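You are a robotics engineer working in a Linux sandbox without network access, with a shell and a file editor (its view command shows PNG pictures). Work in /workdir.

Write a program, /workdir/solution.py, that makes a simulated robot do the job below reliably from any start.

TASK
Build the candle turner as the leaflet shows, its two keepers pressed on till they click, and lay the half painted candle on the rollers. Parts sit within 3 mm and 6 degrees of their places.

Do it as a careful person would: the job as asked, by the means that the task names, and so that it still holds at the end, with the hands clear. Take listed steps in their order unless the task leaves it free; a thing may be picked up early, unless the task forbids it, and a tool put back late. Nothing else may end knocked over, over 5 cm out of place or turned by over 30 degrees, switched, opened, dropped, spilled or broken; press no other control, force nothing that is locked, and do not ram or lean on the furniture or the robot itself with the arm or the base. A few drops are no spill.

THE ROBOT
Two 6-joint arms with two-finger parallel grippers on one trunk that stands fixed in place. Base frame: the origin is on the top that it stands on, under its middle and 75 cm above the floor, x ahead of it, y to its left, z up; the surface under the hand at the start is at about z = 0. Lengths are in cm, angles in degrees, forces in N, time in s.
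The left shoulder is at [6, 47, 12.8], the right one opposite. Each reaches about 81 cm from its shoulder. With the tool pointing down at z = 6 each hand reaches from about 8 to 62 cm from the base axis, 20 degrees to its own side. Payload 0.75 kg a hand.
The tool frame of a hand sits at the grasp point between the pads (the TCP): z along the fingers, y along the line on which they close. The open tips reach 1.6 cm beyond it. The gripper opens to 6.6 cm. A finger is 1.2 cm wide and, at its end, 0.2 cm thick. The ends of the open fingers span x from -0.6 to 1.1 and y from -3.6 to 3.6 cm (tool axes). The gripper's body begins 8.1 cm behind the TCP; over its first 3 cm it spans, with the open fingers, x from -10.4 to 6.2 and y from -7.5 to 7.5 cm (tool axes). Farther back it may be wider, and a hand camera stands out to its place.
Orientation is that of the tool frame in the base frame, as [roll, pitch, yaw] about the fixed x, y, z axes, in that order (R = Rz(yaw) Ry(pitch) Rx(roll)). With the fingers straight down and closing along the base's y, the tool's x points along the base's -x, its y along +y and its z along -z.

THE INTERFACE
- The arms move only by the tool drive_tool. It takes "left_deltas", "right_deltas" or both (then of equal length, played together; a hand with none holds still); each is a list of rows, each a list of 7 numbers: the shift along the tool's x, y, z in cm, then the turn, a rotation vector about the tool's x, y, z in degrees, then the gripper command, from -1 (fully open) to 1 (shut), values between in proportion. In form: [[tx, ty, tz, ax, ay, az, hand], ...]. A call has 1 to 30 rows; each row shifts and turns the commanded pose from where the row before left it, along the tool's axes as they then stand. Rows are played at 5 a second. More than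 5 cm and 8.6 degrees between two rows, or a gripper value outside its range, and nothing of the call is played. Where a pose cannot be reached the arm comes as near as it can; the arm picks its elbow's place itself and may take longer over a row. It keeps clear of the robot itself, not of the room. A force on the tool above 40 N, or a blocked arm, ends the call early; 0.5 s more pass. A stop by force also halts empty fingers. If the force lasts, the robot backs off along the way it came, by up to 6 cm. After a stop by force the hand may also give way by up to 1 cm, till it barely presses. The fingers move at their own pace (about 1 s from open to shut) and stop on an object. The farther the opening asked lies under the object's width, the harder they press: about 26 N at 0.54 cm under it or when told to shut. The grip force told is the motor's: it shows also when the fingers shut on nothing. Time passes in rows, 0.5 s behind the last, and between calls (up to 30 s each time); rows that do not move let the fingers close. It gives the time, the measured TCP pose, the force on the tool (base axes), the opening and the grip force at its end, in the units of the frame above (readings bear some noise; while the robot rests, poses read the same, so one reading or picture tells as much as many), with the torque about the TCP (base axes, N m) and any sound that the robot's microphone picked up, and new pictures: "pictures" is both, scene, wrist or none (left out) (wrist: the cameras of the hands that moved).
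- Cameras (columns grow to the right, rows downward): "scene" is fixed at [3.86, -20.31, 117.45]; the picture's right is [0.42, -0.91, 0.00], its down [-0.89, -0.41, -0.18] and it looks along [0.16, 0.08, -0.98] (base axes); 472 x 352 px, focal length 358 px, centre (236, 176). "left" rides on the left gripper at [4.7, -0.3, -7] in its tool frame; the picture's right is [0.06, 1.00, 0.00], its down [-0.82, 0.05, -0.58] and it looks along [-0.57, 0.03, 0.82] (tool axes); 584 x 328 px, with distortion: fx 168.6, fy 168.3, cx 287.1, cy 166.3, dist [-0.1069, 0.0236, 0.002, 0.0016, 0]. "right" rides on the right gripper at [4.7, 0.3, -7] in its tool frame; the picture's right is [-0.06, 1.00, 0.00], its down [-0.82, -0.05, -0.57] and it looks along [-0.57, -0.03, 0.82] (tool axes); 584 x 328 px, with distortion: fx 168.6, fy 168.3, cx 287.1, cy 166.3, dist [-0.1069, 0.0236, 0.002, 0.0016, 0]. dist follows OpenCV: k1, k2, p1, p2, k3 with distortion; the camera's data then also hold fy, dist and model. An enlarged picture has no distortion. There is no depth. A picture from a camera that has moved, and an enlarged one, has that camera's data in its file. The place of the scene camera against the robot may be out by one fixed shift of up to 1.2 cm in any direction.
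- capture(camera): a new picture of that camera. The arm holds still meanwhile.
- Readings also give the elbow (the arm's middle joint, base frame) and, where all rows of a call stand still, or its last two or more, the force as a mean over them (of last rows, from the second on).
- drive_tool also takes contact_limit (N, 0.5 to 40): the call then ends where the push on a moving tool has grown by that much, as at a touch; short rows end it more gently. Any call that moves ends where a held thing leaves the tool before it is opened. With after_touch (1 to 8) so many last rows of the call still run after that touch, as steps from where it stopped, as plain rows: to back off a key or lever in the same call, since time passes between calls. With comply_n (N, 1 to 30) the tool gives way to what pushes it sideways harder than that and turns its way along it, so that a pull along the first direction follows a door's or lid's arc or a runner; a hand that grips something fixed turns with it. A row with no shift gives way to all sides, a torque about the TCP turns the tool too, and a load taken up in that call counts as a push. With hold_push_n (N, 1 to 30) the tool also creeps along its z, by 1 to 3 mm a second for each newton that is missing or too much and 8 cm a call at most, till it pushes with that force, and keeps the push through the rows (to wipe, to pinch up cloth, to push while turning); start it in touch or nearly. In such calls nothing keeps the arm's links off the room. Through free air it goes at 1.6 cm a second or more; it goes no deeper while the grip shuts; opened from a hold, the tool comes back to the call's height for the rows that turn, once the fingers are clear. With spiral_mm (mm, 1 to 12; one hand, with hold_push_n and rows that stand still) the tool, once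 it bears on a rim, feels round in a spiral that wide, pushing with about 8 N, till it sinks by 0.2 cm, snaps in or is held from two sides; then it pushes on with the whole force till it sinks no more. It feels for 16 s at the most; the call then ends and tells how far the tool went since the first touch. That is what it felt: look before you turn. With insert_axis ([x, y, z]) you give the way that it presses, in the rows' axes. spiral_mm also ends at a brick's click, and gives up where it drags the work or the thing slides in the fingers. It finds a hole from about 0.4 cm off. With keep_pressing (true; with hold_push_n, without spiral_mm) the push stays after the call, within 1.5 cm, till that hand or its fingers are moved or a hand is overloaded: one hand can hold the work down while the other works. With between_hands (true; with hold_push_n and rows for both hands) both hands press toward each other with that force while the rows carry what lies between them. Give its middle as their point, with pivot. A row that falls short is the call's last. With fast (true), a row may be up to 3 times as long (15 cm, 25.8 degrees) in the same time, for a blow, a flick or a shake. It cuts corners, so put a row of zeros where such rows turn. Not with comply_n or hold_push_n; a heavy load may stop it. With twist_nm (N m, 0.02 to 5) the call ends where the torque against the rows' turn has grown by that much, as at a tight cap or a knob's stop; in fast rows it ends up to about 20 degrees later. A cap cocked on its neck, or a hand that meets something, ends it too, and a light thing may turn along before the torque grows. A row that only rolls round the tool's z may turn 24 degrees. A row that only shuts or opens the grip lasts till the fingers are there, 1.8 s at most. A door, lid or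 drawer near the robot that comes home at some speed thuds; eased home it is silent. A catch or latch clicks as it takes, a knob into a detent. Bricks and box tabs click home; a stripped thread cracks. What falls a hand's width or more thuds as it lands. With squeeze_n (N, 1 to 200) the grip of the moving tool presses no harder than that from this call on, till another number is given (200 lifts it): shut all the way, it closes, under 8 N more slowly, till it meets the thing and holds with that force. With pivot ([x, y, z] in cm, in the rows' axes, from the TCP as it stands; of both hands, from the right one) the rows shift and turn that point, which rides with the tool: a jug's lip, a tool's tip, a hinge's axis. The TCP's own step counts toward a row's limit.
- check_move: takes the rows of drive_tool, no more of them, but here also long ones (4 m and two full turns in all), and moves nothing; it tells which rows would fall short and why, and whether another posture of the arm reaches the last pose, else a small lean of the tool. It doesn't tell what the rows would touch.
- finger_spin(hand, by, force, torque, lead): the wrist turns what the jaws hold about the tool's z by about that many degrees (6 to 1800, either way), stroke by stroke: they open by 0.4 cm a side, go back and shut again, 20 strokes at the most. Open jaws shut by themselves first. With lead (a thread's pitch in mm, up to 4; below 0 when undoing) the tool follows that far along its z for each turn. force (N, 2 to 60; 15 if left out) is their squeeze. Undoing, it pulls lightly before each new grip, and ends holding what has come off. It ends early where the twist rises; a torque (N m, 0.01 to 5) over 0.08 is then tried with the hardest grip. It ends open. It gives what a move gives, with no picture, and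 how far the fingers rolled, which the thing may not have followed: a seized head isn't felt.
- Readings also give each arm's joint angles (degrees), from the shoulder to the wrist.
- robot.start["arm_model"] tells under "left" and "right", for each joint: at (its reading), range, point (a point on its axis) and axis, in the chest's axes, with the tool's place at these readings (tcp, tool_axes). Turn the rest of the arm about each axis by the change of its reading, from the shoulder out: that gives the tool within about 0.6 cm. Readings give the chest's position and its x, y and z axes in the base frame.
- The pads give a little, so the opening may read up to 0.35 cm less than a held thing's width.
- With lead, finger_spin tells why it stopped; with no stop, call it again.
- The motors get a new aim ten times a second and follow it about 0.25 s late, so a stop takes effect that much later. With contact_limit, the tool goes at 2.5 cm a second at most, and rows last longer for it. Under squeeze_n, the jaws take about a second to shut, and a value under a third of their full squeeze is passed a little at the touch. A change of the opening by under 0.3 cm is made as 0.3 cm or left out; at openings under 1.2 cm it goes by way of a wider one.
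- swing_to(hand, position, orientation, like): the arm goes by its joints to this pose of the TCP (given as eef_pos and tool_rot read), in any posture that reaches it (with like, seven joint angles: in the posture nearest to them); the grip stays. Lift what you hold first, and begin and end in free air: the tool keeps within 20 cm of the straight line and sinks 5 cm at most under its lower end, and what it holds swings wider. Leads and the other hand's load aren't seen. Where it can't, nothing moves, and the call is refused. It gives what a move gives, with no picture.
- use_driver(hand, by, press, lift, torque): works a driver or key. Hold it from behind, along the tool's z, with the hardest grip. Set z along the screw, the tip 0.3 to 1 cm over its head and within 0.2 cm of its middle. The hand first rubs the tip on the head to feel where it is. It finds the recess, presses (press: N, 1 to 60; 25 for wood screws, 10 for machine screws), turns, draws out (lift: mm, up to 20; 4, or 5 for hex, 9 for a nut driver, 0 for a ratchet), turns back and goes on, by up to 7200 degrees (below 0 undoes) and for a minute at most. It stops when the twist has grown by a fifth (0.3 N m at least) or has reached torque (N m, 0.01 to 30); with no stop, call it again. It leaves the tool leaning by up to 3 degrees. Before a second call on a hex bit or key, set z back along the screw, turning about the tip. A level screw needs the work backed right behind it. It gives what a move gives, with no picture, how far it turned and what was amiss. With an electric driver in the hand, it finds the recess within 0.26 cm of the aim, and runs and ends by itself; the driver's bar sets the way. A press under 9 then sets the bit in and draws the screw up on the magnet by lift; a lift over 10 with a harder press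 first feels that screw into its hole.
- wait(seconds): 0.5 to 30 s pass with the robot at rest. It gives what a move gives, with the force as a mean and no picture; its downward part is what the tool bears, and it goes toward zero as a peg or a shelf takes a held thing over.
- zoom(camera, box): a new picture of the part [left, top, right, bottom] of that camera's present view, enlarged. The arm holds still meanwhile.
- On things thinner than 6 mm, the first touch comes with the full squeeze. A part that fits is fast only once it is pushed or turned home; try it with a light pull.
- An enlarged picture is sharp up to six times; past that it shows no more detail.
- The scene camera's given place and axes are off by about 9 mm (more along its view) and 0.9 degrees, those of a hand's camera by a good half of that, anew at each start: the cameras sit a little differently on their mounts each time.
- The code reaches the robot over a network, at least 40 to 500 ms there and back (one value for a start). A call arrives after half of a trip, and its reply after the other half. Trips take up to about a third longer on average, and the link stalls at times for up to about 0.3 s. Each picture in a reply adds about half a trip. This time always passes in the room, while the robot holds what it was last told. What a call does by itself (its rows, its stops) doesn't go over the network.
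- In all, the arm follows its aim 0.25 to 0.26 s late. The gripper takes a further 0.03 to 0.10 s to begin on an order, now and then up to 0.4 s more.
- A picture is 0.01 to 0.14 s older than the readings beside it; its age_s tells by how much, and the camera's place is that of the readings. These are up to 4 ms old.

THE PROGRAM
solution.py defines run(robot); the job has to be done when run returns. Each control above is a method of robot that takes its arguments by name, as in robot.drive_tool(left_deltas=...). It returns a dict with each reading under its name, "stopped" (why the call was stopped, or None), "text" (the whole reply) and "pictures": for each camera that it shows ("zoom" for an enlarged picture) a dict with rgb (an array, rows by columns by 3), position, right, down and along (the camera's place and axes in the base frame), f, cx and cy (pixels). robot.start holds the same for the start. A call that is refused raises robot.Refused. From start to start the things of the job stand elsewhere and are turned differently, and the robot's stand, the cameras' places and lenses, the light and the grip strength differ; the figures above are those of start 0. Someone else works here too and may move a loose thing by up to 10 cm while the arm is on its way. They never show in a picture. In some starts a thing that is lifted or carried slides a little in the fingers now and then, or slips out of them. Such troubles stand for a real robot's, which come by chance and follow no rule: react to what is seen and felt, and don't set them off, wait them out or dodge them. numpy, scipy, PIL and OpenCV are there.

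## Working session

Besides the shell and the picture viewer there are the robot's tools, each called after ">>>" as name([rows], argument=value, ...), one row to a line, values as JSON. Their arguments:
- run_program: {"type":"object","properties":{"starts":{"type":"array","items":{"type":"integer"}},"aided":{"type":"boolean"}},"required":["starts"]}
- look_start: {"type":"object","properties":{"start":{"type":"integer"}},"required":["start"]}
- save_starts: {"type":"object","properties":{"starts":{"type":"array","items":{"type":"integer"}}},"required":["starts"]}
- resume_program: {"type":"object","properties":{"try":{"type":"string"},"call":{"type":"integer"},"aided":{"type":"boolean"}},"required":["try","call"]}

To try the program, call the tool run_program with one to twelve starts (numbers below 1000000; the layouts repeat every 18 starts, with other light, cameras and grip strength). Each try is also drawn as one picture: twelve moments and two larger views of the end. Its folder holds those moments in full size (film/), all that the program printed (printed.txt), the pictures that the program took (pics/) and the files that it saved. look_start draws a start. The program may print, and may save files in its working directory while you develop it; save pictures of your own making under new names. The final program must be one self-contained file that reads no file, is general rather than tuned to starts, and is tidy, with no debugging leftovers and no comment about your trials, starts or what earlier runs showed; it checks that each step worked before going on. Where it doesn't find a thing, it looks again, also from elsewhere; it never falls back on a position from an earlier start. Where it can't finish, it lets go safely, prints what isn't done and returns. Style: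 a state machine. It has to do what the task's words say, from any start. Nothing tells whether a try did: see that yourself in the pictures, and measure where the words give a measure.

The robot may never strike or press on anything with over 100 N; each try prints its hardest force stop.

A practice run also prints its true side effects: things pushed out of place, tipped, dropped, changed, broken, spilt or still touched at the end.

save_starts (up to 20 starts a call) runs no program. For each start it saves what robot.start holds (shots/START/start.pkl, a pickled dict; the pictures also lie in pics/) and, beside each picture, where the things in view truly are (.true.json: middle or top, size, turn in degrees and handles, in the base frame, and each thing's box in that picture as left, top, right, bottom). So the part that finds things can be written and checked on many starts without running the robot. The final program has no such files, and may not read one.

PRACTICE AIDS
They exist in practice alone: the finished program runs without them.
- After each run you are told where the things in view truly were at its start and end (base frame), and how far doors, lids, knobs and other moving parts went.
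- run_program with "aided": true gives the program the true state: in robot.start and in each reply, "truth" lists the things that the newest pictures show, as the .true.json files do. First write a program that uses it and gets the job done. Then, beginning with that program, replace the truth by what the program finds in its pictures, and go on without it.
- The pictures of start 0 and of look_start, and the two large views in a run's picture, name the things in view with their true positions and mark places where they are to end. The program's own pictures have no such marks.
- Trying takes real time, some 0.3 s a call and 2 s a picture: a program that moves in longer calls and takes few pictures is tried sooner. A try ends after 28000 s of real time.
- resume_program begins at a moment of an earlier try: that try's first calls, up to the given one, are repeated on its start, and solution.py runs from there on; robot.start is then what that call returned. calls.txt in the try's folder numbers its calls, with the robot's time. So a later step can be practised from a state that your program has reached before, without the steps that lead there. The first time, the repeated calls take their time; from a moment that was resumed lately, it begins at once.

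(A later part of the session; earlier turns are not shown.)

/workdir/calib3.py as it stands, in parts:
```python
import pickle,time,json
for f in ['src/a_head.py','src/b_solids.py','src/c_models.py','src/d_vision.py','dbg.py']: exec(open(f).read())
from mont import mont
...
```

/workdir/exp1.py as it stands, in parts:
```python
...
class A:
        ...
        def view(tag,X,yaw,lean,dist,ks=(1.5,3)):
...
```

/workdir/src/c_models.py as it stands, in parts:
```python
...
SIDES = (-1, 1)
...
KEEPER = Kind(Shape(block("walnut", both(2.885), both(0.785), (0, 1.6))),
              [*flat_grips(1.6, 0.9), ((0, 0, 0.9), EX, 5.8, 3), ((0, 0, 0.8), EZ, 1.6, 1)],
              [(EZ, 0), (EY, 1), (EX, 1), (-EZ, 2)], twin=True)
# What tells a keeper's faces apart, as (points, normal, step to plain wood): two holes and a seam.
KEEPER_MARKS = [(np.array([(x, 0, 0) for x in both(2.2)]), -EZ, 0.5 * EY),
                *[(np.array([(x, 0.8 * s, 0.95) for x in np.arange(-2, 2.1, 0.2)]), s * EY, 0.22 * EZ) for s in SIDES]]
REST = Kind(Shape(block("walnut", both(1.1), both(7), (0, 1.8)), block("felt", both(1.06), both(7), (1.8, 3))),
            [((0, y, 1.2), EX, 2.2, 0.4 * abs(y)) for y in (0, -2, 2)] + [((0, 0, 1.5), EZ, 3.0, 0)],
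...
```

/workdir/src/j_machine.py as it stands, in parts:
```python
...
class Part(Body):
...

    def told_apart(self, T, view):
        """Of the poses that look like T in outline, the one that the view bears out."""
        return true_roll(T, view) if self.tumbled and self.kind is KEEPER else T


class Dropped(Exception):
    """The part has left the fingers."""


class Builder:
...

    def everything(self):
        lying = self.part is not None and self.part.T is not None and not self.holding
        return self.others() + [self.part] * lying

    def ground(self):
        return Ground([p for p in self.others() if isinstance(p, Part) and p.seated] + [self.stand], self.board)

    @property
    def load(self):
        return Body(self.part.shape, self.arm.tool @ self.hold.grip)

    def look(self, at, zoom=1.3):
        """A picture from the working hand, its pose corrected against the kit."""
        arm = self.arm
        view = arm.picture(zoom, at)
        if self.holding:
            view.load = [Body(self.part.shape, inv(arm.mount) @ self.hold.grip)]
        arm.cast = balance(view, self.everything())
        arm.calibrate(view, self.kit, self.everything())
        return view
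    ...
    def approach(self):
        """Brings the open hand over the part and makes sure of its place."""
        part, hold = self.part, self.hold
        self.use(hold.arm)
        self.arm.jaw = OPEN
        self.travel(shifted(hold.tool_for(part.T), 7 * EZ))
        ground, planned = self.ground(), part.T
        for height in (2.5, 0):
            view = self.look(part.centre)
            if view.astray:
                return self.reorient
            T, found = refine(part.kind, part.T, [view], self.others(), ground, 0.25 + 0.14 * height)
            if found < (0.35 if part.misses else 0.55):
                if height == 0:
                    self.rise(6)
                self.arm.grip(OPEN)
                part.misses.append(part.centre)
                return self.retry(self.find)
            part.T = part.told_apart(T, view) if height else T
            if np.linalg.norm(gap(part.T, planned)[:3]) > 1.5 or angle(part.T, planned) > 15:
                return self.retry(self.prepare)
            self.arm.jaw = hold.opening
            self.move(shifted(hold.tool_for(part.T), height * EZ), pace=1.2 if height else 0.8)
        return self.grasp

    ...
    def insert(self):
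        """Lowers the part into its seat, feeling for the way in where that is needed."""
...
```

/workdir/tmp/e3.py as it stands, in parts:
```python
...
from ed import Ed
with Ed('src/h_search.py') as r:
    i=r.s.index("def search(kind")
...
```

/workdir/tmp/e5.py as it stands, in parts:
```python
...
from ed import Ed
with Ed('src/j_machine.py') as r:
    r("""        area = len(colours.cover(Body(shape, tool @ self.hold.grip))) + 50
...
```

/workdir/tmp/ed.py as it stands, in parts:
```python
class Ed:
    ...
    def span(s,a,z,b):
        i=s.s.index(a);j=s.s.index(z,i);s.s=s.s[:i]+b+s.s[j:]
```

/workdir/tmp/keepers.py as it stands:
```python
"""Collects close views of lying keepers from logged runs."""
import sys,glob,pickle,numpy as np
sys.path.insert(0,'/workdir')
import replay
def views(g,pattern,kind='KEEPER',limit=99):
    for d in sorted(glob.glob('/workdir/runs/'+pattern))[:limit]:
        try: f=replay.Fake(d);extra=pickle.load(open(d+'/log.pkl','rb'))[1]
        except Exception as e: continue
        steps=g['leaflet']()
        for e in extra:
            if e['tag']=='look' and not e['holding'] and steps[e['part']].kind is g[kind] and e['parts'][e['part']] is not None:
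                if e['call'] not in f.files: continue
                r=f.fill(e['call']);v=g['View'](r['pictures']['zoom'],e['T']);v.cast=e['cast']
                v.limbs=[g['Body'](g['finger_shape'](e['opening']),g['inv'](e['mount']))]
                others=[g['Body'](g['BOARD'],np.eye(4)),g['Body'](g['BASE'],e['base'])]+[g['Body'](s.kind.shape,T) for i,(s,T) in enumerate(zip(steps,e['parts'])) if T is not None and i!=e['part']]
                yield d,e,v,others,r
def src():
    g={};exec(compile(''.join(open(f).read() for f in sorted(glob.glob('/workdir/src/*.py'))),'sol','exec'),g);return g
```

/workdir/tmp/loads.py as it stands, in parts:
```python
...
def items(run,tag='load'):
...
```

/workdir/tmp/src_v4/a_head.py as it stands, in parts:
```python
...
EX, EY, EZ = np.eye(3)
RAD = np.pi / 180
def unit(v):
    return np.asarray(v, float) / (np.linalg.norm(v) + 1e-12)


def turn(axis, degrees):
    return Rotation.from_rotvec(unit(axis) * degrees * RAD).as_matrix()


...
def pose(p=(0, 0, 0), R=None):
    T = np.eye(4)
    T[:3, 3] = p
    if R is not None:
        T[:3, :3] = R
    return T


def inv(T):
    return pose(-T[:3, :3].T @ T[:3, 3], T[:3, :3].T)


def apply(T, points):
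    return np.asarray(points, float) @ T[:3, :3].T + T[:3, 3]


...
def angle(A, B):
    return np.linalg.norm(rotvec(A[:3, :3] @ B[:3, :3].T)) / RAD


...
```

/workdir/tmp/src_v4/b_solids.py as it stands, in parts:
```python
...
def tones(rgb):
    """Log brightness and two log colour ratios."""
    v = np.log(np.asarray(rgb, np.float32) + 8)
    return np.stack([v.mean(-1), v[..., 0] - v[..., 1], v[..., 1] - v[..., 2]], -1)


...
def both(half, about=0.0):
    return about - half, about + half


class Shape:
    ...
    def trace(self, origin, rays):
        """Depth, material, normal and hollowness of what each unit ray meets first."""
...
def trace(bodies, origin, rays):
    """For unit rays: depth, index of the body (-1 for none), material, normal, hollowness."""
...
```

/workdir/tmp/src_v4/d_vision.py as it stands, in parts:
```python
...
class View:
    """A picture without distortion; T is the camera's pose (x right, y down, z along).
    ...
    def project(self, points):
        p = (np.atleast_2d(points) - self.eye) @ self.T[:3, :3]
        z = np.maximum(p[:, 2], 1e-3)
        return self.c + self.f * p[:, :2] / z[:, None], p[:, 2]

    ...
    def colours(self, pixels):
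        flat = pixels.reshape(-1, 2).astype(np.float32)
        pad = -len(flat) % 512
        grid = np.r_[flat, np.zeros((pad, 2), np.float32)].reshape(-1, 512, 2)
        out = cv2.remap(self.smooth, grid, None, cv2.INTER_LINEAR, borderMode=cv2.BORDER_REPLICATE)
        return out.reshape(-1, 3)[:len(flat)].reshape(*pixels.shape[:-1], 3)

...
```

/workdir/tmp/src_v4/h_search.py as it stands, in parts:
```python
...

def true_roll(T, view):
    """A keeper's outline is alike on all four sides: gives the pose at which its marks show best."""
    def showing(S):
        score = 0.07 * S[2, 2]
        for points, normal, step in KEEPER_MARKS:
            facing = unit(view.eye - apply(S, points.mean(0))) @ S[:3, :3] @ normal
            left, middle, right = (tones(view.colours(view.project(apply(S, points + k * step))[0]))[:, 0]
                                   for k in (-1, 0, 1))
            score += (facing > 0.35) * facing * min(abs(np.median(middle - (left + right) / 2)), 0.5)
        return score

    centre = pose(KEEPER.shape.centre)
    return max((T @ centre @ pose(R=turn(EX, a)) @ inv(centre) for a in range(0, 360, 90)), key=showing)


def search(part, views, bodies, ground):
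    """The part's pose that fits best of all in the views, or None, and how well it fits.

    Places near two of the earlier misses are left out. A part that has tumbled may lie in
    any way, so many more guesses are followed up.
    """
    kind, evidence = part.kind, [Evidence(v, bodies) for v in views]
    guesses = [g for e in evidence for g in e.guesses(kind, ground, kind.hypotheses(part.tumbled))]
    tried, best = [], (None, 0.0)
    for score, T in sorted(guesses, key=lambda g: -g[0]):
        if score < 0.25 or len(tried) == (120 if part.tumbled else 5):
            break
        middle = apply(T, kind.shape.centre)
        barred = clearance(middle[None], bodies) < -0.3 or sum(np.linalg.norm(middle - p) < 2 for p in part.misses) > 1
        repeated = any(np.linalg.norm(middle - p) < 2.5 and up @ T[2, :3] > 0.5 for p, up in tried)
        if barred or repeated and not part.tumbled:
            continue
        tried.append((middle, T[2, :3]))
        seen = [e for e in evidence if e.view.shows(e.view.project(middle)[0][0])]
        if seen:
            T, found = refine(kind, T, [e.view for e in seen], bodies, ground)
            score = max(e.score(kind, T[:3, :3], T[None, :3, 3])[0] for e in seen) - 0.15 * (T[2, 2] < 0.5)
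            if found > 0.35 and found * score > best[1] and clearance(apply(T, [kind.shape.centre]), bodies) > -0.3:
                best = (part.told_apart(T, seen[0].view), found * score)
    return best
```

```bash
cd /workdir && cat > tmp/e1.py <<'EOF'
import sys;sys.path.insert(0,'tmp')
from ed import Ed
with Ed('src/c_models.py') as r:
    r.span("# What tells a keeper's faces apart","REST = Kind",'''# What tells a keeper's faces apart, as (points, normal, step to plain wood, darkness): two holes and a seam.
KEEPER_MARKS = [([(x, 0, 0) for x in both(2.2)], -EZ, 0.5 * EY, 1.2),
                *[([(x / 5, 0.79 * s, 0.95) for x in range(-10, 11)], s * EY, 0.2 * EZ, 0.07) for s in SIDES],
                *[([(2.89 * s, y / 10, 0.95) for y in range(-5, 6)], s * EX, 0.2 * EZ, 0.07) for s in SIDES]]
''')
with Ed('src/h_search.py') as r:
    r.span("def true_roll","def search",'''def true_roll(T, view):
    """A keeper's outline is alike on all four sides: gives the pose at which its marks show best."""
    def showing(S):
        score = 0.05 * (angle(S, T) < 1)
        for points, normal, step, darkness in KEEPER_MARKS:
            facing = unit(view.eye - apply(S, np.mean(points, 0))) @ S[:3, :3] @ normal
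            level = np.array([tones(view.colours(view.project(apply(S, points + k * step))[0]))[:, 0]
                              for k in np.arange(-1.5, 1.6, 0.25)])
            dip = np.median(np.minimum(level[:-8], level[8:]) - level[4:-4], axis=1).max()
            score += (facing > 0.35) * facing * (np.clip(dip / darkness, 0, 3) - 0.35)
        return score

    centre = pose(KEEPER.shape.centre)
    return max((T @ centre @ pose(R=turn(EX, a)) @ inv(centre) for a in range(0, 360, 90)), key=showing)


''')
EOF
cat tmp/ed.py; python3 tmp/e1.py; sed -n '/^# What tells/,/^REST/p' src/c_models.py
cat > tmp/t_roll4.py <<'EOF'
import sys;sys.path.insert(0,'/workdir/tmp')
from keepers import *
g=src();globals().update({k:v for k,v in g.items() if not k.startswith('__') and k!='src'})
D=pickle.load(open('tmp/roll_a.pkl','rb'))+pickle.load(open('tmp/roll_b.pkl','rb'))
centre=pose(KEEPER.shape.centre);n={}
for run,call,T,p,VT,t in D:
    v=View(p,VT)
    R=[true_roll(T @ centre @ pose(R=turn(EX, a)) @ inv(centre),v) for a in range(0,360,90)]
    tl=[round(np.arccos(np.clip(S[2,2],-1,1))/RAD/90)*90 for S in R];tt=round(t['tilt']/90)*90
    same=all(angle(S,R[0])<1 for S in R)
    ok=all(x==tt for x in tl) and same
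    n.setdefault(tt,[]).append(ok)
    if not ok: print(run,call,tt,t['foot_top_z'],tl,same)
print({k:(sum(v),len(v)) for k,v in n.items()})
EOF
python3 tmp/t_roll4.py
```

```text
class Ed:
    def __init__(s,p): s.p='/workdir/'+p;s.s=open(s.p).read()
    def __enter__(s): return s
    def __exit__(s,t,*a):
        if t is None: open(s.p,'w').write(s.s)
    def __call__(s,a,b):
        assert s.s.count(a)==1,(s.s.count(a),a)
        s.s=s.s.replace(a,b)
    def span(s,a,z,b):
        i=s.s.index(a);j=s.s.index(z,i);s.s=s.s[:i]+b+s.s[j:]
# What tells a keeper's faces apart, as (points, normal, step to plain wood, darkness): two holes and a seam.
KEEPER_MARKS = [([(x, 0, 0) for x in both(2.2)], -EZ, 0.5 * EY, 1.2),
                *[([(x / 5, 0.79 * s, 0.95) for x in range(-10, 11)], s * EY, 0.2 * EZ, 0.07) for s in SIDES],
                *[([(2.89 * s, y / 10, 0.95) for y in range(-5, 6)], s * EX, 0.2 * EZ, 0.07) for s in SIDES]]
REST = Kind(Shape(block("walnut", both(1.1), both(7), (0, 1.8)), block("felt", both(1.06), both(7), (1.8, 3))),
027_start122 152 0 [0.9, 2.5] [180, 180, 180, 180] True
027_start125 184 0 [0.9, 2.5] [0, 180, 180, 180] False
027_start125 188 0 [0.9, 2.5] [180, 180, 180, 180] True
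027_start126 211 0 [0.9, 2.5] [180, 180, 180, 180] True
027_start126 215 0 [0.9, 2.5] [180, 180, 180, 180] True
/024_start85 242 0 [0.9, 2.5] [180, 180, 180, 180] True
/024_start85 246 0 [0.9, 2.5] [180, 180, 180, 180] True
/024_start89 153 0 [0.9, 2.5] [180, 180, 180, 180] True
/024_start89 157 0 [0.9, 2.5] [180, 180, 180, 180] True
025_start103 141 0 [0.9, 2.5] [180, 180, 180, 180] True
025_start103 145 0 [0.9, 2.5] [180, 180, 180, 180] True
025_start104 144 0 [0.9, 2.5] [180, 180, 180, 180] True
025_start107 166 0 [0.9, 2.5] [180, 180, 180, 180] True
/023_start85 137 0 [0.9, 2.5] [180, 180, 180, 180] True
/023_start85 141 0 [0.9, 2.5] [180, 180, 180, 180] True
/023_start89 139 0 [0.9, 2.5] [0, 0, 180, 0] False
/023_start89 143 0 [0.9, 2.5] [180, 180, 180, 180] True
{0: (238, 255), 90: (42, 42), 180: (4, 4)}
```

```bash
cd /workdir && cat > tmp/e1.py <<'EOF'
import sys;sys.path.insert(0,'tmp')
from ed import Ed
with Ed('src/c_models.py') as r:
    r("darkness): two holes and a seam.","least darkness): holes and a seam.")
    r("0.5 * EY, 1.2)","0.5 * EY, 0.5)")
    r.s=r.s.replace("0.2 * EZ, 0.07)","0.2 * EZ, 0.025)")
with Ed('src/h_search.py') as r:
    r("score = 0.05 * (angle(S, T) < 1)","score = 0.005 * (angle(S, T) < 1)")
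    r("(np.clip(dip / darkness, 0, 3) - 0.35)","(max(dip, 0) - darkness)")
EOF
python3 tmp/e1.py; python3 tmp/t_roll4.py
```

```text
027_start125 188 0 [0.9, 2.5] [0, 0, 0, 90] False
027_start126 215 0 [0.9, 2.5] [0, 90, 90, 90] False
/024_start85 242 0 [0.9, 2.5] [0, 0, 0, 90] False
/024_start85 246 0 [0.9, 2.5] [0, 90, 90, 90] False
/024_start89 157 0 [0.9, 2.5] [0, 0, 0, 90] False
025_start103 141 0 [0.9, 2.5] [0, 0, 0, 90] False
025_start103 145 0 [0.9, 2.5] [0, 90, 90, 90] False
025_start107 166 0 [0.9, 2.5] [0, 0, 0, 90] False
/023_start78 145 0 [0.9, 2.5] [0, 0, 0, 90] False
/023_start85 137 0 [0.9, 2.5] [0, 0, 0, 90] False
/023_start85 141 0 [0.9, 2.5] [0, 90, 90, 90] False
/023_start89 143 0 [0.9, 2.5] [0, 0, 0, 90] False
{0: (243, 255), 90: (42, 42), 180: (4, 4)}
```

```bash
cd /workdir && cat > tmp/t_roll5.py <<'EOF'
import sys;sys.path.insert(0,'/workdir/tmp')
from keepers import *
import cv2
g=src();globals().update({k:v for k,v in g.items() if not k.startswith('__') and k!='src'})
D=pickle.load(open('tmp/roll_a.pkl','rb'))+pickle.load(open('tmp/roll_b.pkl','rb'))
ims=[]
for run,call,T,p,VT,t in D:
    if '%s:%d'%(run[-3:].lstrip('t'),call) in sys.argv[1:]:
        v=View(p,VT);uv=v.project(apply(T,KEEPER.shape.corners))[0];c=uv.mean(0);h=max(np.ptp(uv,axis=0))*0.65;k=500/(2*h)
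        M=np.array([[k,0,250-k*c[0]],[0,k,250-k*c[1]]]);im=cv2.warpAffine(v.rgb[:,:,::-1],M,(500,500),flags=cv2.INTER_CUBIC);im=np.clip(im*1.6,0,255).astype(np.uint8)
        for q in uv: cv2.circle(im,tuple(int(x) for x in M@[*q,1]),2,(0,255,0),-1)
        for s in (1,2):
            for q in v.project(apply(T,KEEPER_MARKS[s][0]))[0][::10]: cv2.circle(im,tuple(int(x) for x in M@[*q,1]),2,(0,255,255),-1)
        ims.append(im)
cv2.imwrite('tmp/m.png',np.hstack(ims))
EOF
python3 tmp/t_roll5.py 126:215 85:246 103:145
```

```text
(no output)
```

View /workdir/tmp/m.png

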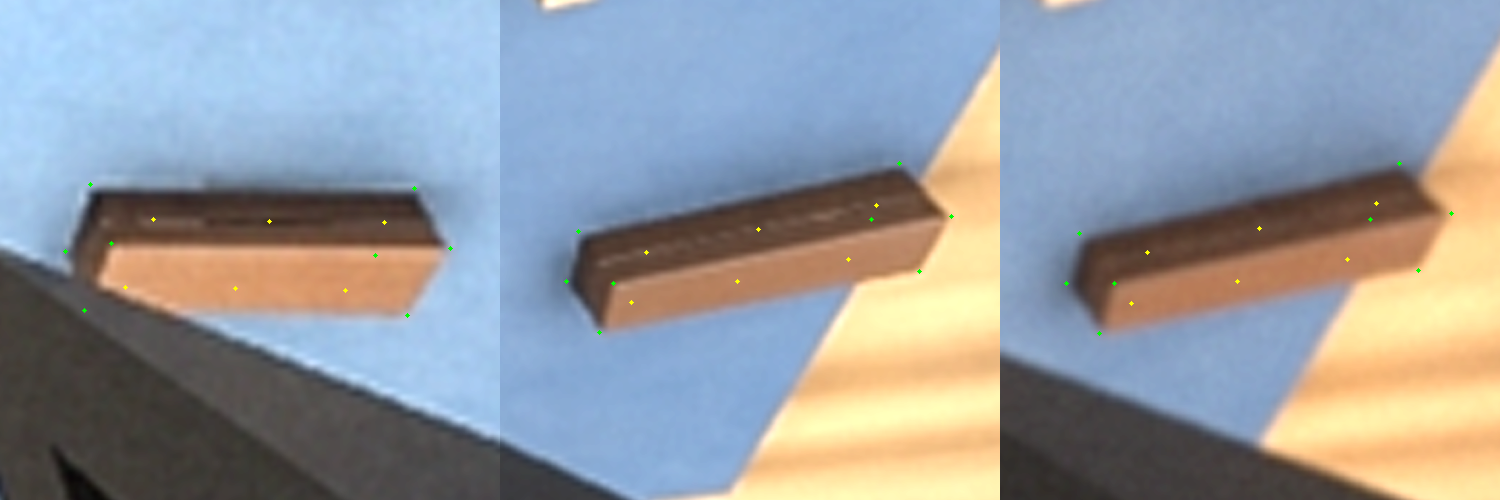

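```bash
cd /workdir && cat > tmp/e1.py <<'EOF'
import sys;sys.path.insert(0,'tmp')
from ed import Ed
with Ed('src/h_search.py') as r:
    r.span("def true_roll","def search",'''def true_roll(T, view):
    """A keeper's outline is alike on all four sides: gives the pose that suits the marks on its upper face."""
    def showing(S):
        score = 0.003 * (angle(S, T) < 1)
        for points, normal, step, darkness in KEEPER_MARKS:
            if S[2, :3] @ normal > 0.5:
                level = np.array([tones(view.colours(view.project(apply(S, points + k * step))[0]))[:, 0]
                                  for k in np.arange(-1.5, 1.6, 0.25)])
                score += np.median(np.minimum(level[:-8], level[8:]) - level[4:-4], axis=1).max() - darkness
        return score

    centre = pose(KEEPER.shape.centre)
    return max((T @ centre @ pose(R=turn(EX, a)) @ inv(centre) for a in range(0, 360, 90)), key=showing)


''')
EOF
python3 tmp/e1.py; python3 tmp/t_roll4.py; sed -i 's/0.2 \* EZ, 0.025)/0.2 * EZ, 0.018)/' src/c_models.py;  python3 tmp/t_roll4.py
```

```text
027_start123 166 90 [0.9, 2.5] [90, 0, 90, 90] False
027_start123 190 90 [0.9, 2.5] [90, 0, 0, 0] False
027_start125 147 90 [0.9, 2.5] [0, 0, 0, 0] True
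{0: (255, 255), 90: (39, 42), 180: (4, 4)}
027_start125 147 90 [0.9, 2.5] [0, 0, 90, 0] False
{0: (255, 255), 90: (41, 42), 180: (4, 4)}
```

```bash
cd /workdir && cat > tmp/e1.py <<'EOF'
import sys;sys.path.insert(0,'tmp')
from ed import Ed
with Ed('src/h_search.py') as r:
    r("best = (part.told_apart(T, seen[0].view), found * score)","best = (true_roll(T, seen[0].view) if part.puzzling else T, found * score)")
with Ed('src/j_machine.py') as r:
    r.span("    def told_apart","\n\nclass Dropped",'''    @property
    def puzzling(self):
        """Whether its outline leaves open which way up it lies."""
        return self.tumbled and self.kind is KEEPER
''')
    r('''            view = self.look(part.centre)
            if view.astray:
                return self.reorient
            T, found''','''            closely = part.puzzling and height > 0
            view = self.look(part.centre, 2.4 if closely else 1.3)
            if view.astray:
                return self.reorient
            T, found''')
    r("part.T = part.told_apart(T, view) if height else T","part.T = true_roll(T, view) if closely else T")
EOF
python3 tmp/e1.py; grep -n "== " runs/027_start126/trace.txt | head -30; sed -n 1,75p runs/027_start126/trace.txt | cut -c1-200 | sed 's/  */ /g; s/\[ /[/g; s/ \]/]/g' | tail -48
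```

```text
1:  0    0 == set_up  
4:  4    7 == survey  
14: 14    7 == choose  
15: 14    7 == prepare right post 
17: 14    7 == approach right post 
32: 26   35 == grasp right post 
35: 28   38 == bring right post 
47: 35   47 == insert right post 
57: 42   57 == check right post 
61: 43   57 == choose right post 
62: 43   57 == prepare left post 
64: 43   57 == approach left post 
72: 48   64 == grasp left post 
75: 50   67 == bring left post 
90: 60   88 == insert left post 
96: 63   93 == bring left post tries 1
100: 66   95 == reorient left post tries 1
103: 68  103 == survey left post tries 1
104: 72  103 == put_back left post tries 1
105: 72  103 == set_down left post tries 1
115: 80  123 == prepare left post tries 1
117: 80  123 == approach left post tries 1
120: 82  126 == reorient left post tries 1
123: 84  131 == survey left post tries 1
132: 94  131 == choose left post tries 1
133: 94  131 == prepare left post tries 1
135: 94  131 == approach left post tries 1
143: 99  154 == grasp left post tries 1
146:101  157 == bring left post tries 1
157:107  168 == insert left post tries 1
 24 33 move r [5.5 -17.6 7.9] [0.09 -0.09 0.03] [-0. -0.1 -0.3] w3.19 [2. 1. 4.]
 25 33 cal 0.90 179 [0.03 0. 0.02] [0. -0. -0.] 
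 25 33 refine 0.72 [0.02 -0.01 -0.] [0. 0.1 0.2] [5.03 -17.54 0.89] r[-0. -0. -0.] ERR [0.02 -0.02 -0.06] z[-0. 0.] tilt 0
 26 35 move r [5.4 -17.4 5.3] [-0.04 0.13 -0.05] [-0. -0. 0.2] w3.19 [1. 1. 3.]
 26 35 == grasp right post 
 27 37 grip w1.29 28.0
 28 38 move r [5.3 -17.3 7.7] [0.01 0.05 -0.04] [0. 0.2 0.2] w1.29 [1. -1. -7.]
 28 38 == bring right post 
 29 40 move r [1.8 -14.1 10.7] [-0.03 -0.09 -0.06] [-0. 0.1 0.1] w1.29 [8. 5. 0.]
 30 41 move r [1.8 -14. 9.1] [0.02 -0.02 0.01] [-0.1 0.1 -0.] w1.29 [2. 1. 4.]
 31 41 cal 0.70 132 [-0. -0. 0.02] [-0. 0. -0.] 
 31 41 load 0.69 [-0. 0. 1.4] [-0. -0.3 0.1] vs target [0.03 -5.54 1.74] [0. -0.2 -0.1] ERR [0.01 -0.04 -0.] z[0. -0.] tilt 0
 31 41 base 0.69 [-0. 0. -0.] [0. -0. 0.]
 32 42 move r [1.8 -14.1 9.8] [-0.04 -0.02 -0.12] [0. 0. 0.1] w1.29 [1. 0. -6.]
 33 45 move r [1.9 -8.5 9.5] [0.04 -0.04 0.06] [0. -0.2 -0.1] w1.29 [-6. -5. -2.]
 34 45 cal 0.88 155 [0.01 -0. -0.04] [0. -0. -0.] 
 34 45 load 0.67 [-0. -0. -0.] [-0. -0. 0.] vs target [0.1 -0.02 2.32] [0. -0.2 -0.1] ERR [-0.01 -0.02 -0.05] z[-0. 0.] tilt 0
 34 45 base 0.94 [-0. -0.01 0.] [0. -0. -0.1]
 35 47 move r [1.8 -8.5 8.9] [-0. 0.02 -0.11] [0.1 0. -0.1] w1.29 [0. 0. 4.]
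 35 47 == insert right post 
 36 49 move r [1.8 -8.5 8.1] [0. 0.01 0.06] [-0.1 -0.1 0.1] w1.29 [1. 2. 4.]
 37 50 move r [1.8 -8.5 7.7] [0.02 -0.02 0.05] [0.1 -0. 0.1] w1.29 [2. 1. 3.]
 38 51 move r [1.8 -8.5 7.2] [0.03 -0.02 0.11] [0.1 0.1 0.1] w1.29 [2. 2. 8.]
 39 51 cal 0.83 115 [-0.02 -0. 0.01] [0. -0. 0.] 
 39 51 load 0.69 [-0. -0. -0.] [-0. -0. -0.] vs target [0.04 0.01 -0.04] [0.1 -0. 0.] ERR [0.02 -0. -0.08] z[-0. -0.] tilt 0
 39 51 miss 0.04 -0.04 0.1 fit 0.72 ERR [0.03 -0.01 -0.09] z[-0. -0.] tilt 0
 40 53 grip w3.00 0.0
 41 55 move r [1.8 -8.5 10.2] [0.03 0.02 0.06] [-0. -0.1 0.1] w3.00 [-0. 0. -6.]
 42 57 move r [1.8 -8.5 12.7] [0.02 0. -0.] [0.2 -0.1 -0.] w6.58 [1. 0. -5.]
 42 57 == check right post 
 43 57 cal 0.86 297 [-0.03 0. -0.01] [-0. 0. -0.] 
 43 57 base 0.86 [-0. -0. -0.] [-0. 0. -0.]
 43 57 miss 0.10 -0.09 1.4 fit 0.84 ERR [0.09 -0.05 -0.14] z[-0.2 -0.] tilt 0
 43 57 == choose right post 
 43 57 == prepare left post 
 43 57 plan right [5.02 17.51 0.9] r[0. -0. -0.] tilt 15 w1.4 open 3.2 seat
 43 57 == approach left post 
 44 60 move r [5. 17.5 12.4] [-0.07 -0.01 -0.06] [-0. 0.1 -0.1] w6.58 [-8. -16. -4.]
 45 60 cal 0.87 214 [-0. -0.01 0.07] [0.1 -0.1 -0.1] 
 45 60 refine 0.85 [0.01 -0.01 0.] [0. -0.2 0.5] [5.04 17.5 0.9] r[0. -0. 0.] ERR [0.03 -0.01 -0.05] z[-0. 0.] tilt 0
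 46 62 move r [5.1 17.5 7.9] [0.07 -0. -0.09] [-0.1 0. -0.1] w3.19 [0. 3. 3.]
 47 62 cal 0.93 171 [0.02 -0.01 -0.] [-0. -0. -0.] 
 47 62 refine 0.81 [0.01 0.01 0.02] [-0. 0.1 0.] [5.05 17.51 0.92] r[0. -0. 0.] ERR [0.04 0. -0.03] z[0. 0.] tilt 0
 48 64 move r [5.2 17.5 5.4] [0.11 -0.02 -0.02] [-0.1 -0.1 -0.2] w3.19 [2. 2. 4.]
 48 64 == grasp left post 
 49 65 grip w1.32 27.8
 50 67 move r [5.1 17.4 7.8] [-0.03 -0.01 -0.05] [-0.2 0.1 0.1] w1.32 [2. 2. -6.]
 50 67 == bring left post 
```

```bash
cd /workdir && sed -n 75,125p runs/027_start126/trace.txt | cut -c1-200 | sed 's/  */ /g; s/\[ /[/g; s/ \]/]/g'; python3 - <<'EOF'
import pickle
log=pickle.load(open('/workdir/runs/027_start126/log.pkl','rb'))[0]
for i in list(range(4,9))+list(range(68,74))+list(range(84,89)):
    print(i,log[i][0],log[i][1] if log[i][0]=='zoom' else '', {k:(round(v['f']),round(v['cx']),round(v['cy'])) for k,v in log[i][2]['pictures'].items()})
EOF
```

```text
 50 67 == bring left post 
 51 69 move r [1.7 14. 10.8] [0.09 0.01 -0.06] [-0.1 -0. -0.1] w1.32 [8. 15. -0.]
 52 70 move r [1.6 13.9 8.9] [0. -0.12 -0.24] [-0.4 -0.1 -0.] w1.32 [-1. -2. 1.]
 53 70 cal 0.94 149 [-0. 0.01 -0.01] [-0. 0. -0.] 
 53 70 load 0.40 [-0.28 0.02 0.17] [1.5 23.1 -0.5] vs target [-0.88 5.3 3.14] [-2. 23.1 0.] ERR [0.57 0.02 1.51] z[0.7 2.2] tilt 0
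 53 70 base 0.94 [-0. -0.01 -0.] [-0. 0. -0.]
 54 76 move r [-0.1 9.8 8.8] [-0.87 1.43 0.74] [2.8 -0.1 0.5] w1.40 [4. 19. -1.]
 55 76 cal 0.69 204 [0.01 0.56 0.19] [0.6 0.1 0.9] 
 55 76 load 0.52 [0.13 0.01 0.51] [0.7 2.4 -0.7] vs target [-0.8 2.1 2.69] [2.1 1.9 1.3] ERR [-0.05 -0.49 1.3] z[2.1 0.5] tilt 26
 55 76 base 0.64 [0. -0.01 0.] [0. -0. 0.3]
 56 79 move r [-0.5 9.8 9.] [-0.95 1.49 0.94] [3.2 -0.3 0.9] w1.40 [3. 19. 2.]
 57 82 move r [-0.6 9.7 8.7] [-1.04 1.43 0.77] [3.4 -0.5 0.7] w1.40 [-0. 8. 8.]
 58 84 move r [-0.6 9.6 8.5] [-1.06 1.32 0.63] [3.1 -0.4 0.3] w1.46 [-0. 8. 11.]
 59 86 move r [-0.6 9.2 7.8] [-1.09 0.86 -0.02] [1.3 0.2 0.5] w1.37 [-2. 8. 9.]
 60 88 move r [-0.6 9.3 7.8] [-1.07 0.95 0.05] [0.9 -0.4 1.1] w1.37 [-2. 8. 9.]
 60 88 == insert left post 
 61 91 move r [-0.4 9.4 7.7] [-0.78 1.07 0.63] [1.5 -0.7 1.6] w1.34 [-1. 9. 14.]
 62 91 cal 0.21 231 [0. 0. 0.] [0. 0. 0.] FAILED
 62 91 load 0.47 [0.07 -0.03 0.02] [-0.1 2.6 0.] vs target [-0.93 1.14 1.34] [1.4 1.8 1.9] ERR [-0.16 -2.04 1.19] z[1.9 0.5] tilt 21
 62 91 miss 1.34 1.34 2.9 fit 0.46 ERR [-0.16 -2.04 1.19] z[1.9 0.5] tilt 21
 63 93 move r [-0.3 9.4 8.] [0.01 -0.04 -0.4] [-0. 0.6 -1.1] w1.34 [0. 6. -7.]
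 63 93 == bring left post tries 1
 64 95 move r [0.4 13.7 10.6] [-0.05 -0.24 -0.36] [-0.7 0.4 0.1] w1.29 [-2. -10. -0.]
 65 95 move r [0.4 13.7 9.2] [-0.06 -0.21 -0.35] [-0.6 0.1 0.2] w1.29 [1. 1. 3.]
 66 95 cal 0.31 307 [0. 0. 0.] [0. 0. 0.] FAILED
 66 95 == reorient left post tries 1
 67 98 move r [0.3 13.7 14.] [-0.08 -0.08 -0.07] [-0.1 0.3 -0.] w1.29 [1. 1. -6.]
 68 103 move r [-6.9 -35.5 24.6] [0.01 0.01 -0.04] [-0. 0. -0.1] w1.29 [6. -0. 4.]
 68 103 == survey left post tries 1
 72 103 == put_back left post tries 1
 72 103 == set_down left post tries 1
 73 108 move r [4.1 -31.5 11.] [-0.05 0.05 -0.19] [0. 0.3 -0.] w1.29 [2. -0. 4.]
 74 109 move r [4.1 -31.6 8.1] [-0.03 -0.05 -0.07] [0.1 0.3 0.2] w1.29 [1. -2. 4.]
 75 109 cal 0.38 221 [0. 0. 0.] [0. 0. 0.] FAILED
 75 109 load 0.54 [-0.07 -0.01 0.71] [-2.3 3.6 2.1] vs target [0.09 0.28 1.94] [0.9 4.9 0.4] ERR [0.28 -2.38 0.38] z[1. -0.3] tilt 24
 76 114 move r [3.9 -31.6 7.2] [0.38 0.23 0.51] [0.6 -0.7 -0.2] w1.29 [1. 1. 12.]
 77 116 move r [4.2 -31.6 7.1] [0.66 0.27 1.1] [0.8 -1.9 -0.1] w1.29 [-0. 4. 24.]
 78 117 grip w3.00 0.1
 79 121 move r [3.4 -31.9 11.3] [0.01 0. -0.01] [0.2 -0.1 -0.] w3.00 [1. 1. -5.]
 80 123 move r [3.3 -31.9 13.8] [-0.07 -0.01 0.04] [-0. -0.1 -0.] w6.58 [1. 0. -5.]
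 80 123 == prepare left post tries 1
 80 123 plan right [5.7 -30.72 0.9] r[-0. 0. 30.] tilt 0 w1.4 open 3.2 seat
 80 123 == approach left post tries 1
 81 126 move r [6.1 -30.5 12.3] [0.03 0.04 -0.05] [0.3 0.1 0.1] w6.58 [-6. -1. -2.]
 82 126 cal 0.19 245 [0. 0. 0.] [0. 0. 0.] FAILED
 82 126 == reorient left post tries 1
 83 128 move r [6.1 -30.6 17.3] [-0.02 -0.03 -0.04] [-0.1 0.4 0.] w6.58 [1. -0. -5.]
 84 131 move r [-6.8 -35.4 24.6] [0.14 0.08 -0.04] [0.1 0. 0.2] w6.58 [5. -0. 3.]
 84 131 == survey left post tries 1
 94 131 search drive roller 1.87 [-10.08 24.71 3.] r[0. -0. -0.] ERR [0.12 0.11 -0.] z[0.3 -0.2] tilt 90
 94 131 search plain roller 2.12 [-4.09 24.16 3.] r[-0. 0. -0.] ERR [0.11 0.06 -0.] z[0.1 -0.1] tilt 90
4 drive_tool  {}
5 zoom {'camera': 'scene', 'box': [0, 0, 472, 352]} {'zoom': (404, 236, 176)}
6 zoom {'camera': 'scene', 'box': [287, 61, 460, 190]} {'zoom': (1103, -139, 314)}
7 zoom {'camera': 'scene', 'box': [211, 65, 393, 201]} {'zoom': (1046, 65, 287)}
8 zoom {'camera': 'scene', 'box': [137, 72, 322, 210]} {'zoom': (1031, 253, 265)}
68 drive_tool  {}
69 zoom {'camera': 'scene', 'box': [0, 0, 472, 352]} {'zoom': (404, 236, 176)}
70 zoom {'camera': 'scene', 'box': [242, 175, 430, 315]} {'zoom': (1015, -15, 3)}
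71 zoom {'camera': 'scene', 'box': [164, 184, 356, 328]} {'zoom': (988, 177, -20)}
72 zoom {'camera': 'scene', 'box': [88, 196, 279, 339]} {'zoom': (995, 365, -49)}
73 drive_tool  {}
84 drive_tool  {}
85 zoom {'camera': 'scene', 'box': [0, 0, 472, 352]} {'zoom': (404, 236, 176)}
86 zoom {'camera': 'scene', 'box': [295, 61, 468, 189]} {'zoom': (1103, -161, 315)}
87 zoom {'camera': 'scene', 'box': [220, 65, 401, 200]} {'zoom': (1054, 42, 289)}
88 zoom {'camera': 'scene', 'box': [146, 71, 331, 209]} {'zoom': (1031, 230, 268)}
```

```bash
cd /workdir && python3 - <<'EOF'
import re,glob,numpy as np
E=[]
for f in glob.glob('runs/02[3567]_*/trace.txt'):
    st='';seen=False
    for l in open(f):
        if '==' in l: st=l.split('== ')[1].split()[0];seen=False;name=l.split('== ')[1].strip()
        if ' load ' in l: seen=True
        m=re.search(r'move . \[.*?\] \[(.*?)\]',l)
        if m and st=='bring' and seen:
            d=np.array(m.group(1).split(),float);E.append((np.linalg.norm(d[:2]),f[5:-10],l[:4],name))
E.sort(reverse=True)
print(len(E),np.percentile([e[0] for e in E],[50,90,99]));print(*E[:16],sep='\n')
EOF
```

```text
1074 [0.08062258 0.16021854 0.39306577]
(np.float64(1.7681911661356076), '027_start126', ' 57 ', 'bring left post')
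(np.float64(1.7670880000724356), '027_start126', ' 56 ', 'bring left post')
(np.float64(1.692926460304759), '027_start126', ' 58 ', 'bring left post')
(np.float64(1.6738578195294842), '027_start126', ' 54 ', 'bring left post')
(np.float64(1.430873858870865), '027_start126', ' 60 ', 'bring left post')
(np.float64(1.3884163640637488), '027_start126', ' 59 ', 'bring left post')
(np.float64(0.9334345183246654), '026_start120', ' 56 ', 'bring right post')
(np.float64(0.5714017850864661), '026_start112', ' 76 ', 'bring left post')
(np.float64(0.4729693436154187), '026_start121', ' 71 ', 'bring left post')
(np.float64(0.45607017003965516), '025_start106', '182 ', 'bring left keeper')
(np.float64(0.4205948168962618), '023_start85', ' 32 ', 'bring right post')
(np.float64(0.3828837943815329), '025_start110', '242 ', 'bring hand rest tries 1')
(np.float64(0.34058772731852804), '023_start57', '223 ', 'bring hand rest')
(np.float64(0.31827660925679097), '027_start128', '196 ', 'bring right keeper')
(np.float64(0.2906888370749727), '023_start75', ' 86 ', 'bring left post')
(np.float64(0.28460498941515416), '026_start120', ' 88 ', 'bring right post')
```

```bash
cd /workdir && awk '$1>=50 && $1<=66' runs/026_start120/trace.txt | cut -c1-200 | sed 's/  */ /g; s/\[ /[/g; s/ \]/]/g'; echo; awk '$1>=72 && $1<=82' runs/026_start112/trace.txt | cut -c1-200 | sed 's/  */ /g; s/\[ /[/g; s/ \]/]/g'
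```

```text
 50 65 move r [4.2 -16.4 9.4] [-0.01 0.04 -0.28] [-0.3 0.4 -0.1] w1.29 [2. 0. 2.]
 50 65 DROP right post 0.3 [3.92 -16.4 4.92] r[-0. 0. -0.]
 51 66 grip w2.07 0.0
 52 68 grip w1.29 32.7
 53 69 move r [1.7 -14. 10.5] [-0.04 -0.03 -0.2] [-0.2 0.3 0.2] w1.29 [10. 7. -1.]
 54 70 move r [1.8 -14. 9.1] [0.05 0.03 -0.02] [-0. -0. 0.1] w1.29 [2. 1. 3.]
 55 70 cal 0.77 173 [-0. -0. 0.] [-0. -0. -0.1] 
 55 70 load 0.33 [0. 0. 0.] [0. 0. 0.] vs target [0.02 -5.5 3.16] [-0.1 0. 0.] ERR [0.02 0. 3.12] z[3.1 3.1] tilt 1
 55 70 base 0.82 [0. -0. 0.] [0. -0. -0.]
 56 73 ! stopped in row 9 (right hand): the held thing left the tool; the commanded pose is now the measured one
 56 73 move r [1.7 -9.4 8.4] [-0.08 -0.93 0.21] [-0. -0.1 0.1] w0.00 [-2. -2. 0.]
 56 73 == recover right post 
 57 75 grip w6.55 0.0
 58 77 move r [1.6 -9.4 13.] [-0.09 0.04 -0.34] [-0.3 0.3 0.] w6.55 [2. 1. -5.]
 59 78 == find right post 
 60 78 cal 0.78 309 [0. 0.02 -0.01] [-0. -0.1 -0.1] 
 60 78 search end post 1.03 [1.82 -14.75 1.39] r[0. -88. -156.] ERR [0.01 0.01 0.07] z[-0. -0.4] tilt 60
 60 78 == choose right post 
 60 78 == prepare right post 
 60 78 plan right [1.82 -14.75 1.39] r[0. -88. -156.] tilt 30 w5.6 open 6.6 [5. -28. 0.9] r[0. 0. 60.]
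 60 78 == approach right post 
 61 90 move r [1.7 -11. 11.1] [-0.15 0.03 0.08] [-0.1 0.1 -0.1] w6.55 [-9. -8. -1.]
 62 90 cal 0.80 266 [-0.04 -0. -0.04] [-0.1 0. -0.] 
 62 90 refine 0.78 [0.01 0.03 -0.] [0.1 -0. -0.5] [1.81 -14.72 1.39] r[0. 88. 157.] ERR [0.02 0.04 0.07] z[-0. -0.4] tilt 60
 63 92 move r [1.7 -11. 6.5] [-0.07 0.01 -0.03] [0. 0. -0.] w6.55 [1. 2. 4.]
 64 92 cal 0.86 266 [-0.02 0.01 0.] [-0. 0. 0.] 
 64 92 refine 0.77 [-0.01 -0.02 -0.01] [-0.2 0. -0.] [1.8 -14.74 1.39] r[0. 89. 156.] ERR [0.01 0.02 0.06] z[-0. -0.4] tilt 60
 65 93 move r [1.8 -11.1 3.9] [-0.06 -0.04 -0.03] [-0. -0.2 -0.] w6.55 [1. 1. 3.]
 65 93 == grasp right post 
 66 95 grip w5.50 32.9

 72 123 grip w1.27 33.5
 73 125 move r [0.6 14. 10.] [0.01 -0.07 -0.01] [-0.1 0.2 -0.1] w1.27 [8. 14. -0.]
 74 126 move r [0.6 14. 8.5] [-0.03 -0.02 0.04] [-0.1 -0.1 -0.1] w1.27 [-0. 1. 4.]
 75 126 cal 0.88 166 [0.01 -0.01 -0.02] [-0. -0.1 0.] 
 75 126 load 0.33 [0. 0. 0.] [0. 0. 0.] vs target [-0.07 5.47 3.19] [-0.3 0. -0.2] ERR [0.14 -0.02 3.63] z[3.7 3.7] tilt 0
 75 126 base 0.98 [0.01 -0.01 -0.] [-0. 0. -0.1]
 76 130 ! stopped in row 11 (right hand): the held thing left the tool; the commanded pose is now the measured one
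 76 130 move r [0.6 9.1 7.7] [-0.04 0.57 0.17] [0.1 0.2 -0.1] w0.00 [-2. -4. -1.]
 76 130 == recover left post 
 77 132 grip w6.60 0.0
 78 134 move r [0.7 9.1 12.5] [0.17 -0. -0.16] [-0.2 -0.1 -0.3] w6.60 [0. 2. -5.]
 79 136 == find left post 
 80 136 cal 0.88 318 [0.01 0.01 0.] [0. 0. -0.1] 
 80 136 search end post 1.16 [1.15 14.98 1.42] r[63. -1. -1.] ERR [0.05 -0.09 -0.11] z[-0. -0.5] tilt 63
 80 136 == choose left post 
 80 136 == prepare left post 
 80 136 plan right [1.15 14.98 1.42] r[63. -1. -1.] tilt 30 w5.6 open 6.6 [11. 2. 0.9] r[-0. -0. -150.]
 80 136 == approach left post 
 81 147 move r [1.1 11.8 11.] [0.01 -0. -0.18] [-0. -0.2 0.1] w6.60 [2. 1. 4.]
 82 147 cal 0.87 365 [-0.01 0.14 -0.] [-0. 0.1 0.2] 
 82 147 refine 0.72 [0.01 0.1 0.01] [-0. -0.2 0.4] [1.14 15.08 1.43] r[63. -1. -1.] ERR [0.07 0.01 -0.1] z[-0. -0.5] tilt 63
```

```bash
cd /workdir && python3 - <<'EOF'
import re,glob,numpy as np
E={}
for f in glob.glob('runs/02[1357]_*/trace.txt'):
    st='';seen=False
    for l in open(f):
        if '==' in l: st=l.split('== ')[1].split()[0];seen=False;name=l.split('== ')[1].strip()
        m=re.search(r' load (\d\.\d\d)',l)
        if m and st=='bring' and not seen:
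            seen=True;E.setdefault(name.split()[2] if name.split()[1] in('left','right') else name.split()[1],[]).append((float(m.group(1)),f[5:-10],l[:4]))
for k,v in E.items(): v.sort();print(k,len(v),np.percentile([e[0] for e in v],[5,50]),v[:4])
EOF
```

```text
post 117 [0.6  0.68] [(0.4, '027_start126', ' 53 '), (0.45, '025_start108', ' 67 '), (0.55, '025_start111', ' 31 '), (0.59, '025_start110', ' 31 ')]
drive 44 [0.693 0.82 ] [(0.63, '023_start57', ' 98 '), (0.66, '027_start129', '107 '), (0.69, '021_start62', '112 '), (0.71, '025_start109', '109 ')]
plain 43 [0.67 0.75] [(0.56, '023_start57', '119 '), (0.66, '027_start128', '122 '), (0.67, '023_start84', '123 '), (0.67, '027_start123', '122 ')]
keeper 112 [0.8055 0.88  ] [(0.74, '025_start100', '187 '), (0.77, '021_start60', '303 '), (0.79, '025_start104', '253 '), (0.79, '025_start109', '149 ')]
hand 41 [0.85 0.91] [(0.83, '023_start72', '179 '), (0.83, '023_start82', '200 '), (0.85, '021_start66', '240 '), (0.87, '021_start42', '206 ')]
lacquer 32 [0.77 0.82] [(0.75, '021_start58', '212 '), (0.77, '023_start74', '241 '), (0.77, '023_start89', '226 '), (0.77, '025_start109', '251 ')]
candle 31 [0.775 0.82 ] [(0.75, '025_start100', '252 '), (0.77, '023_start78', '274 '), (0.78, '023_start83', '318 '), (0.79, '021_start62', '278 ')]
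```

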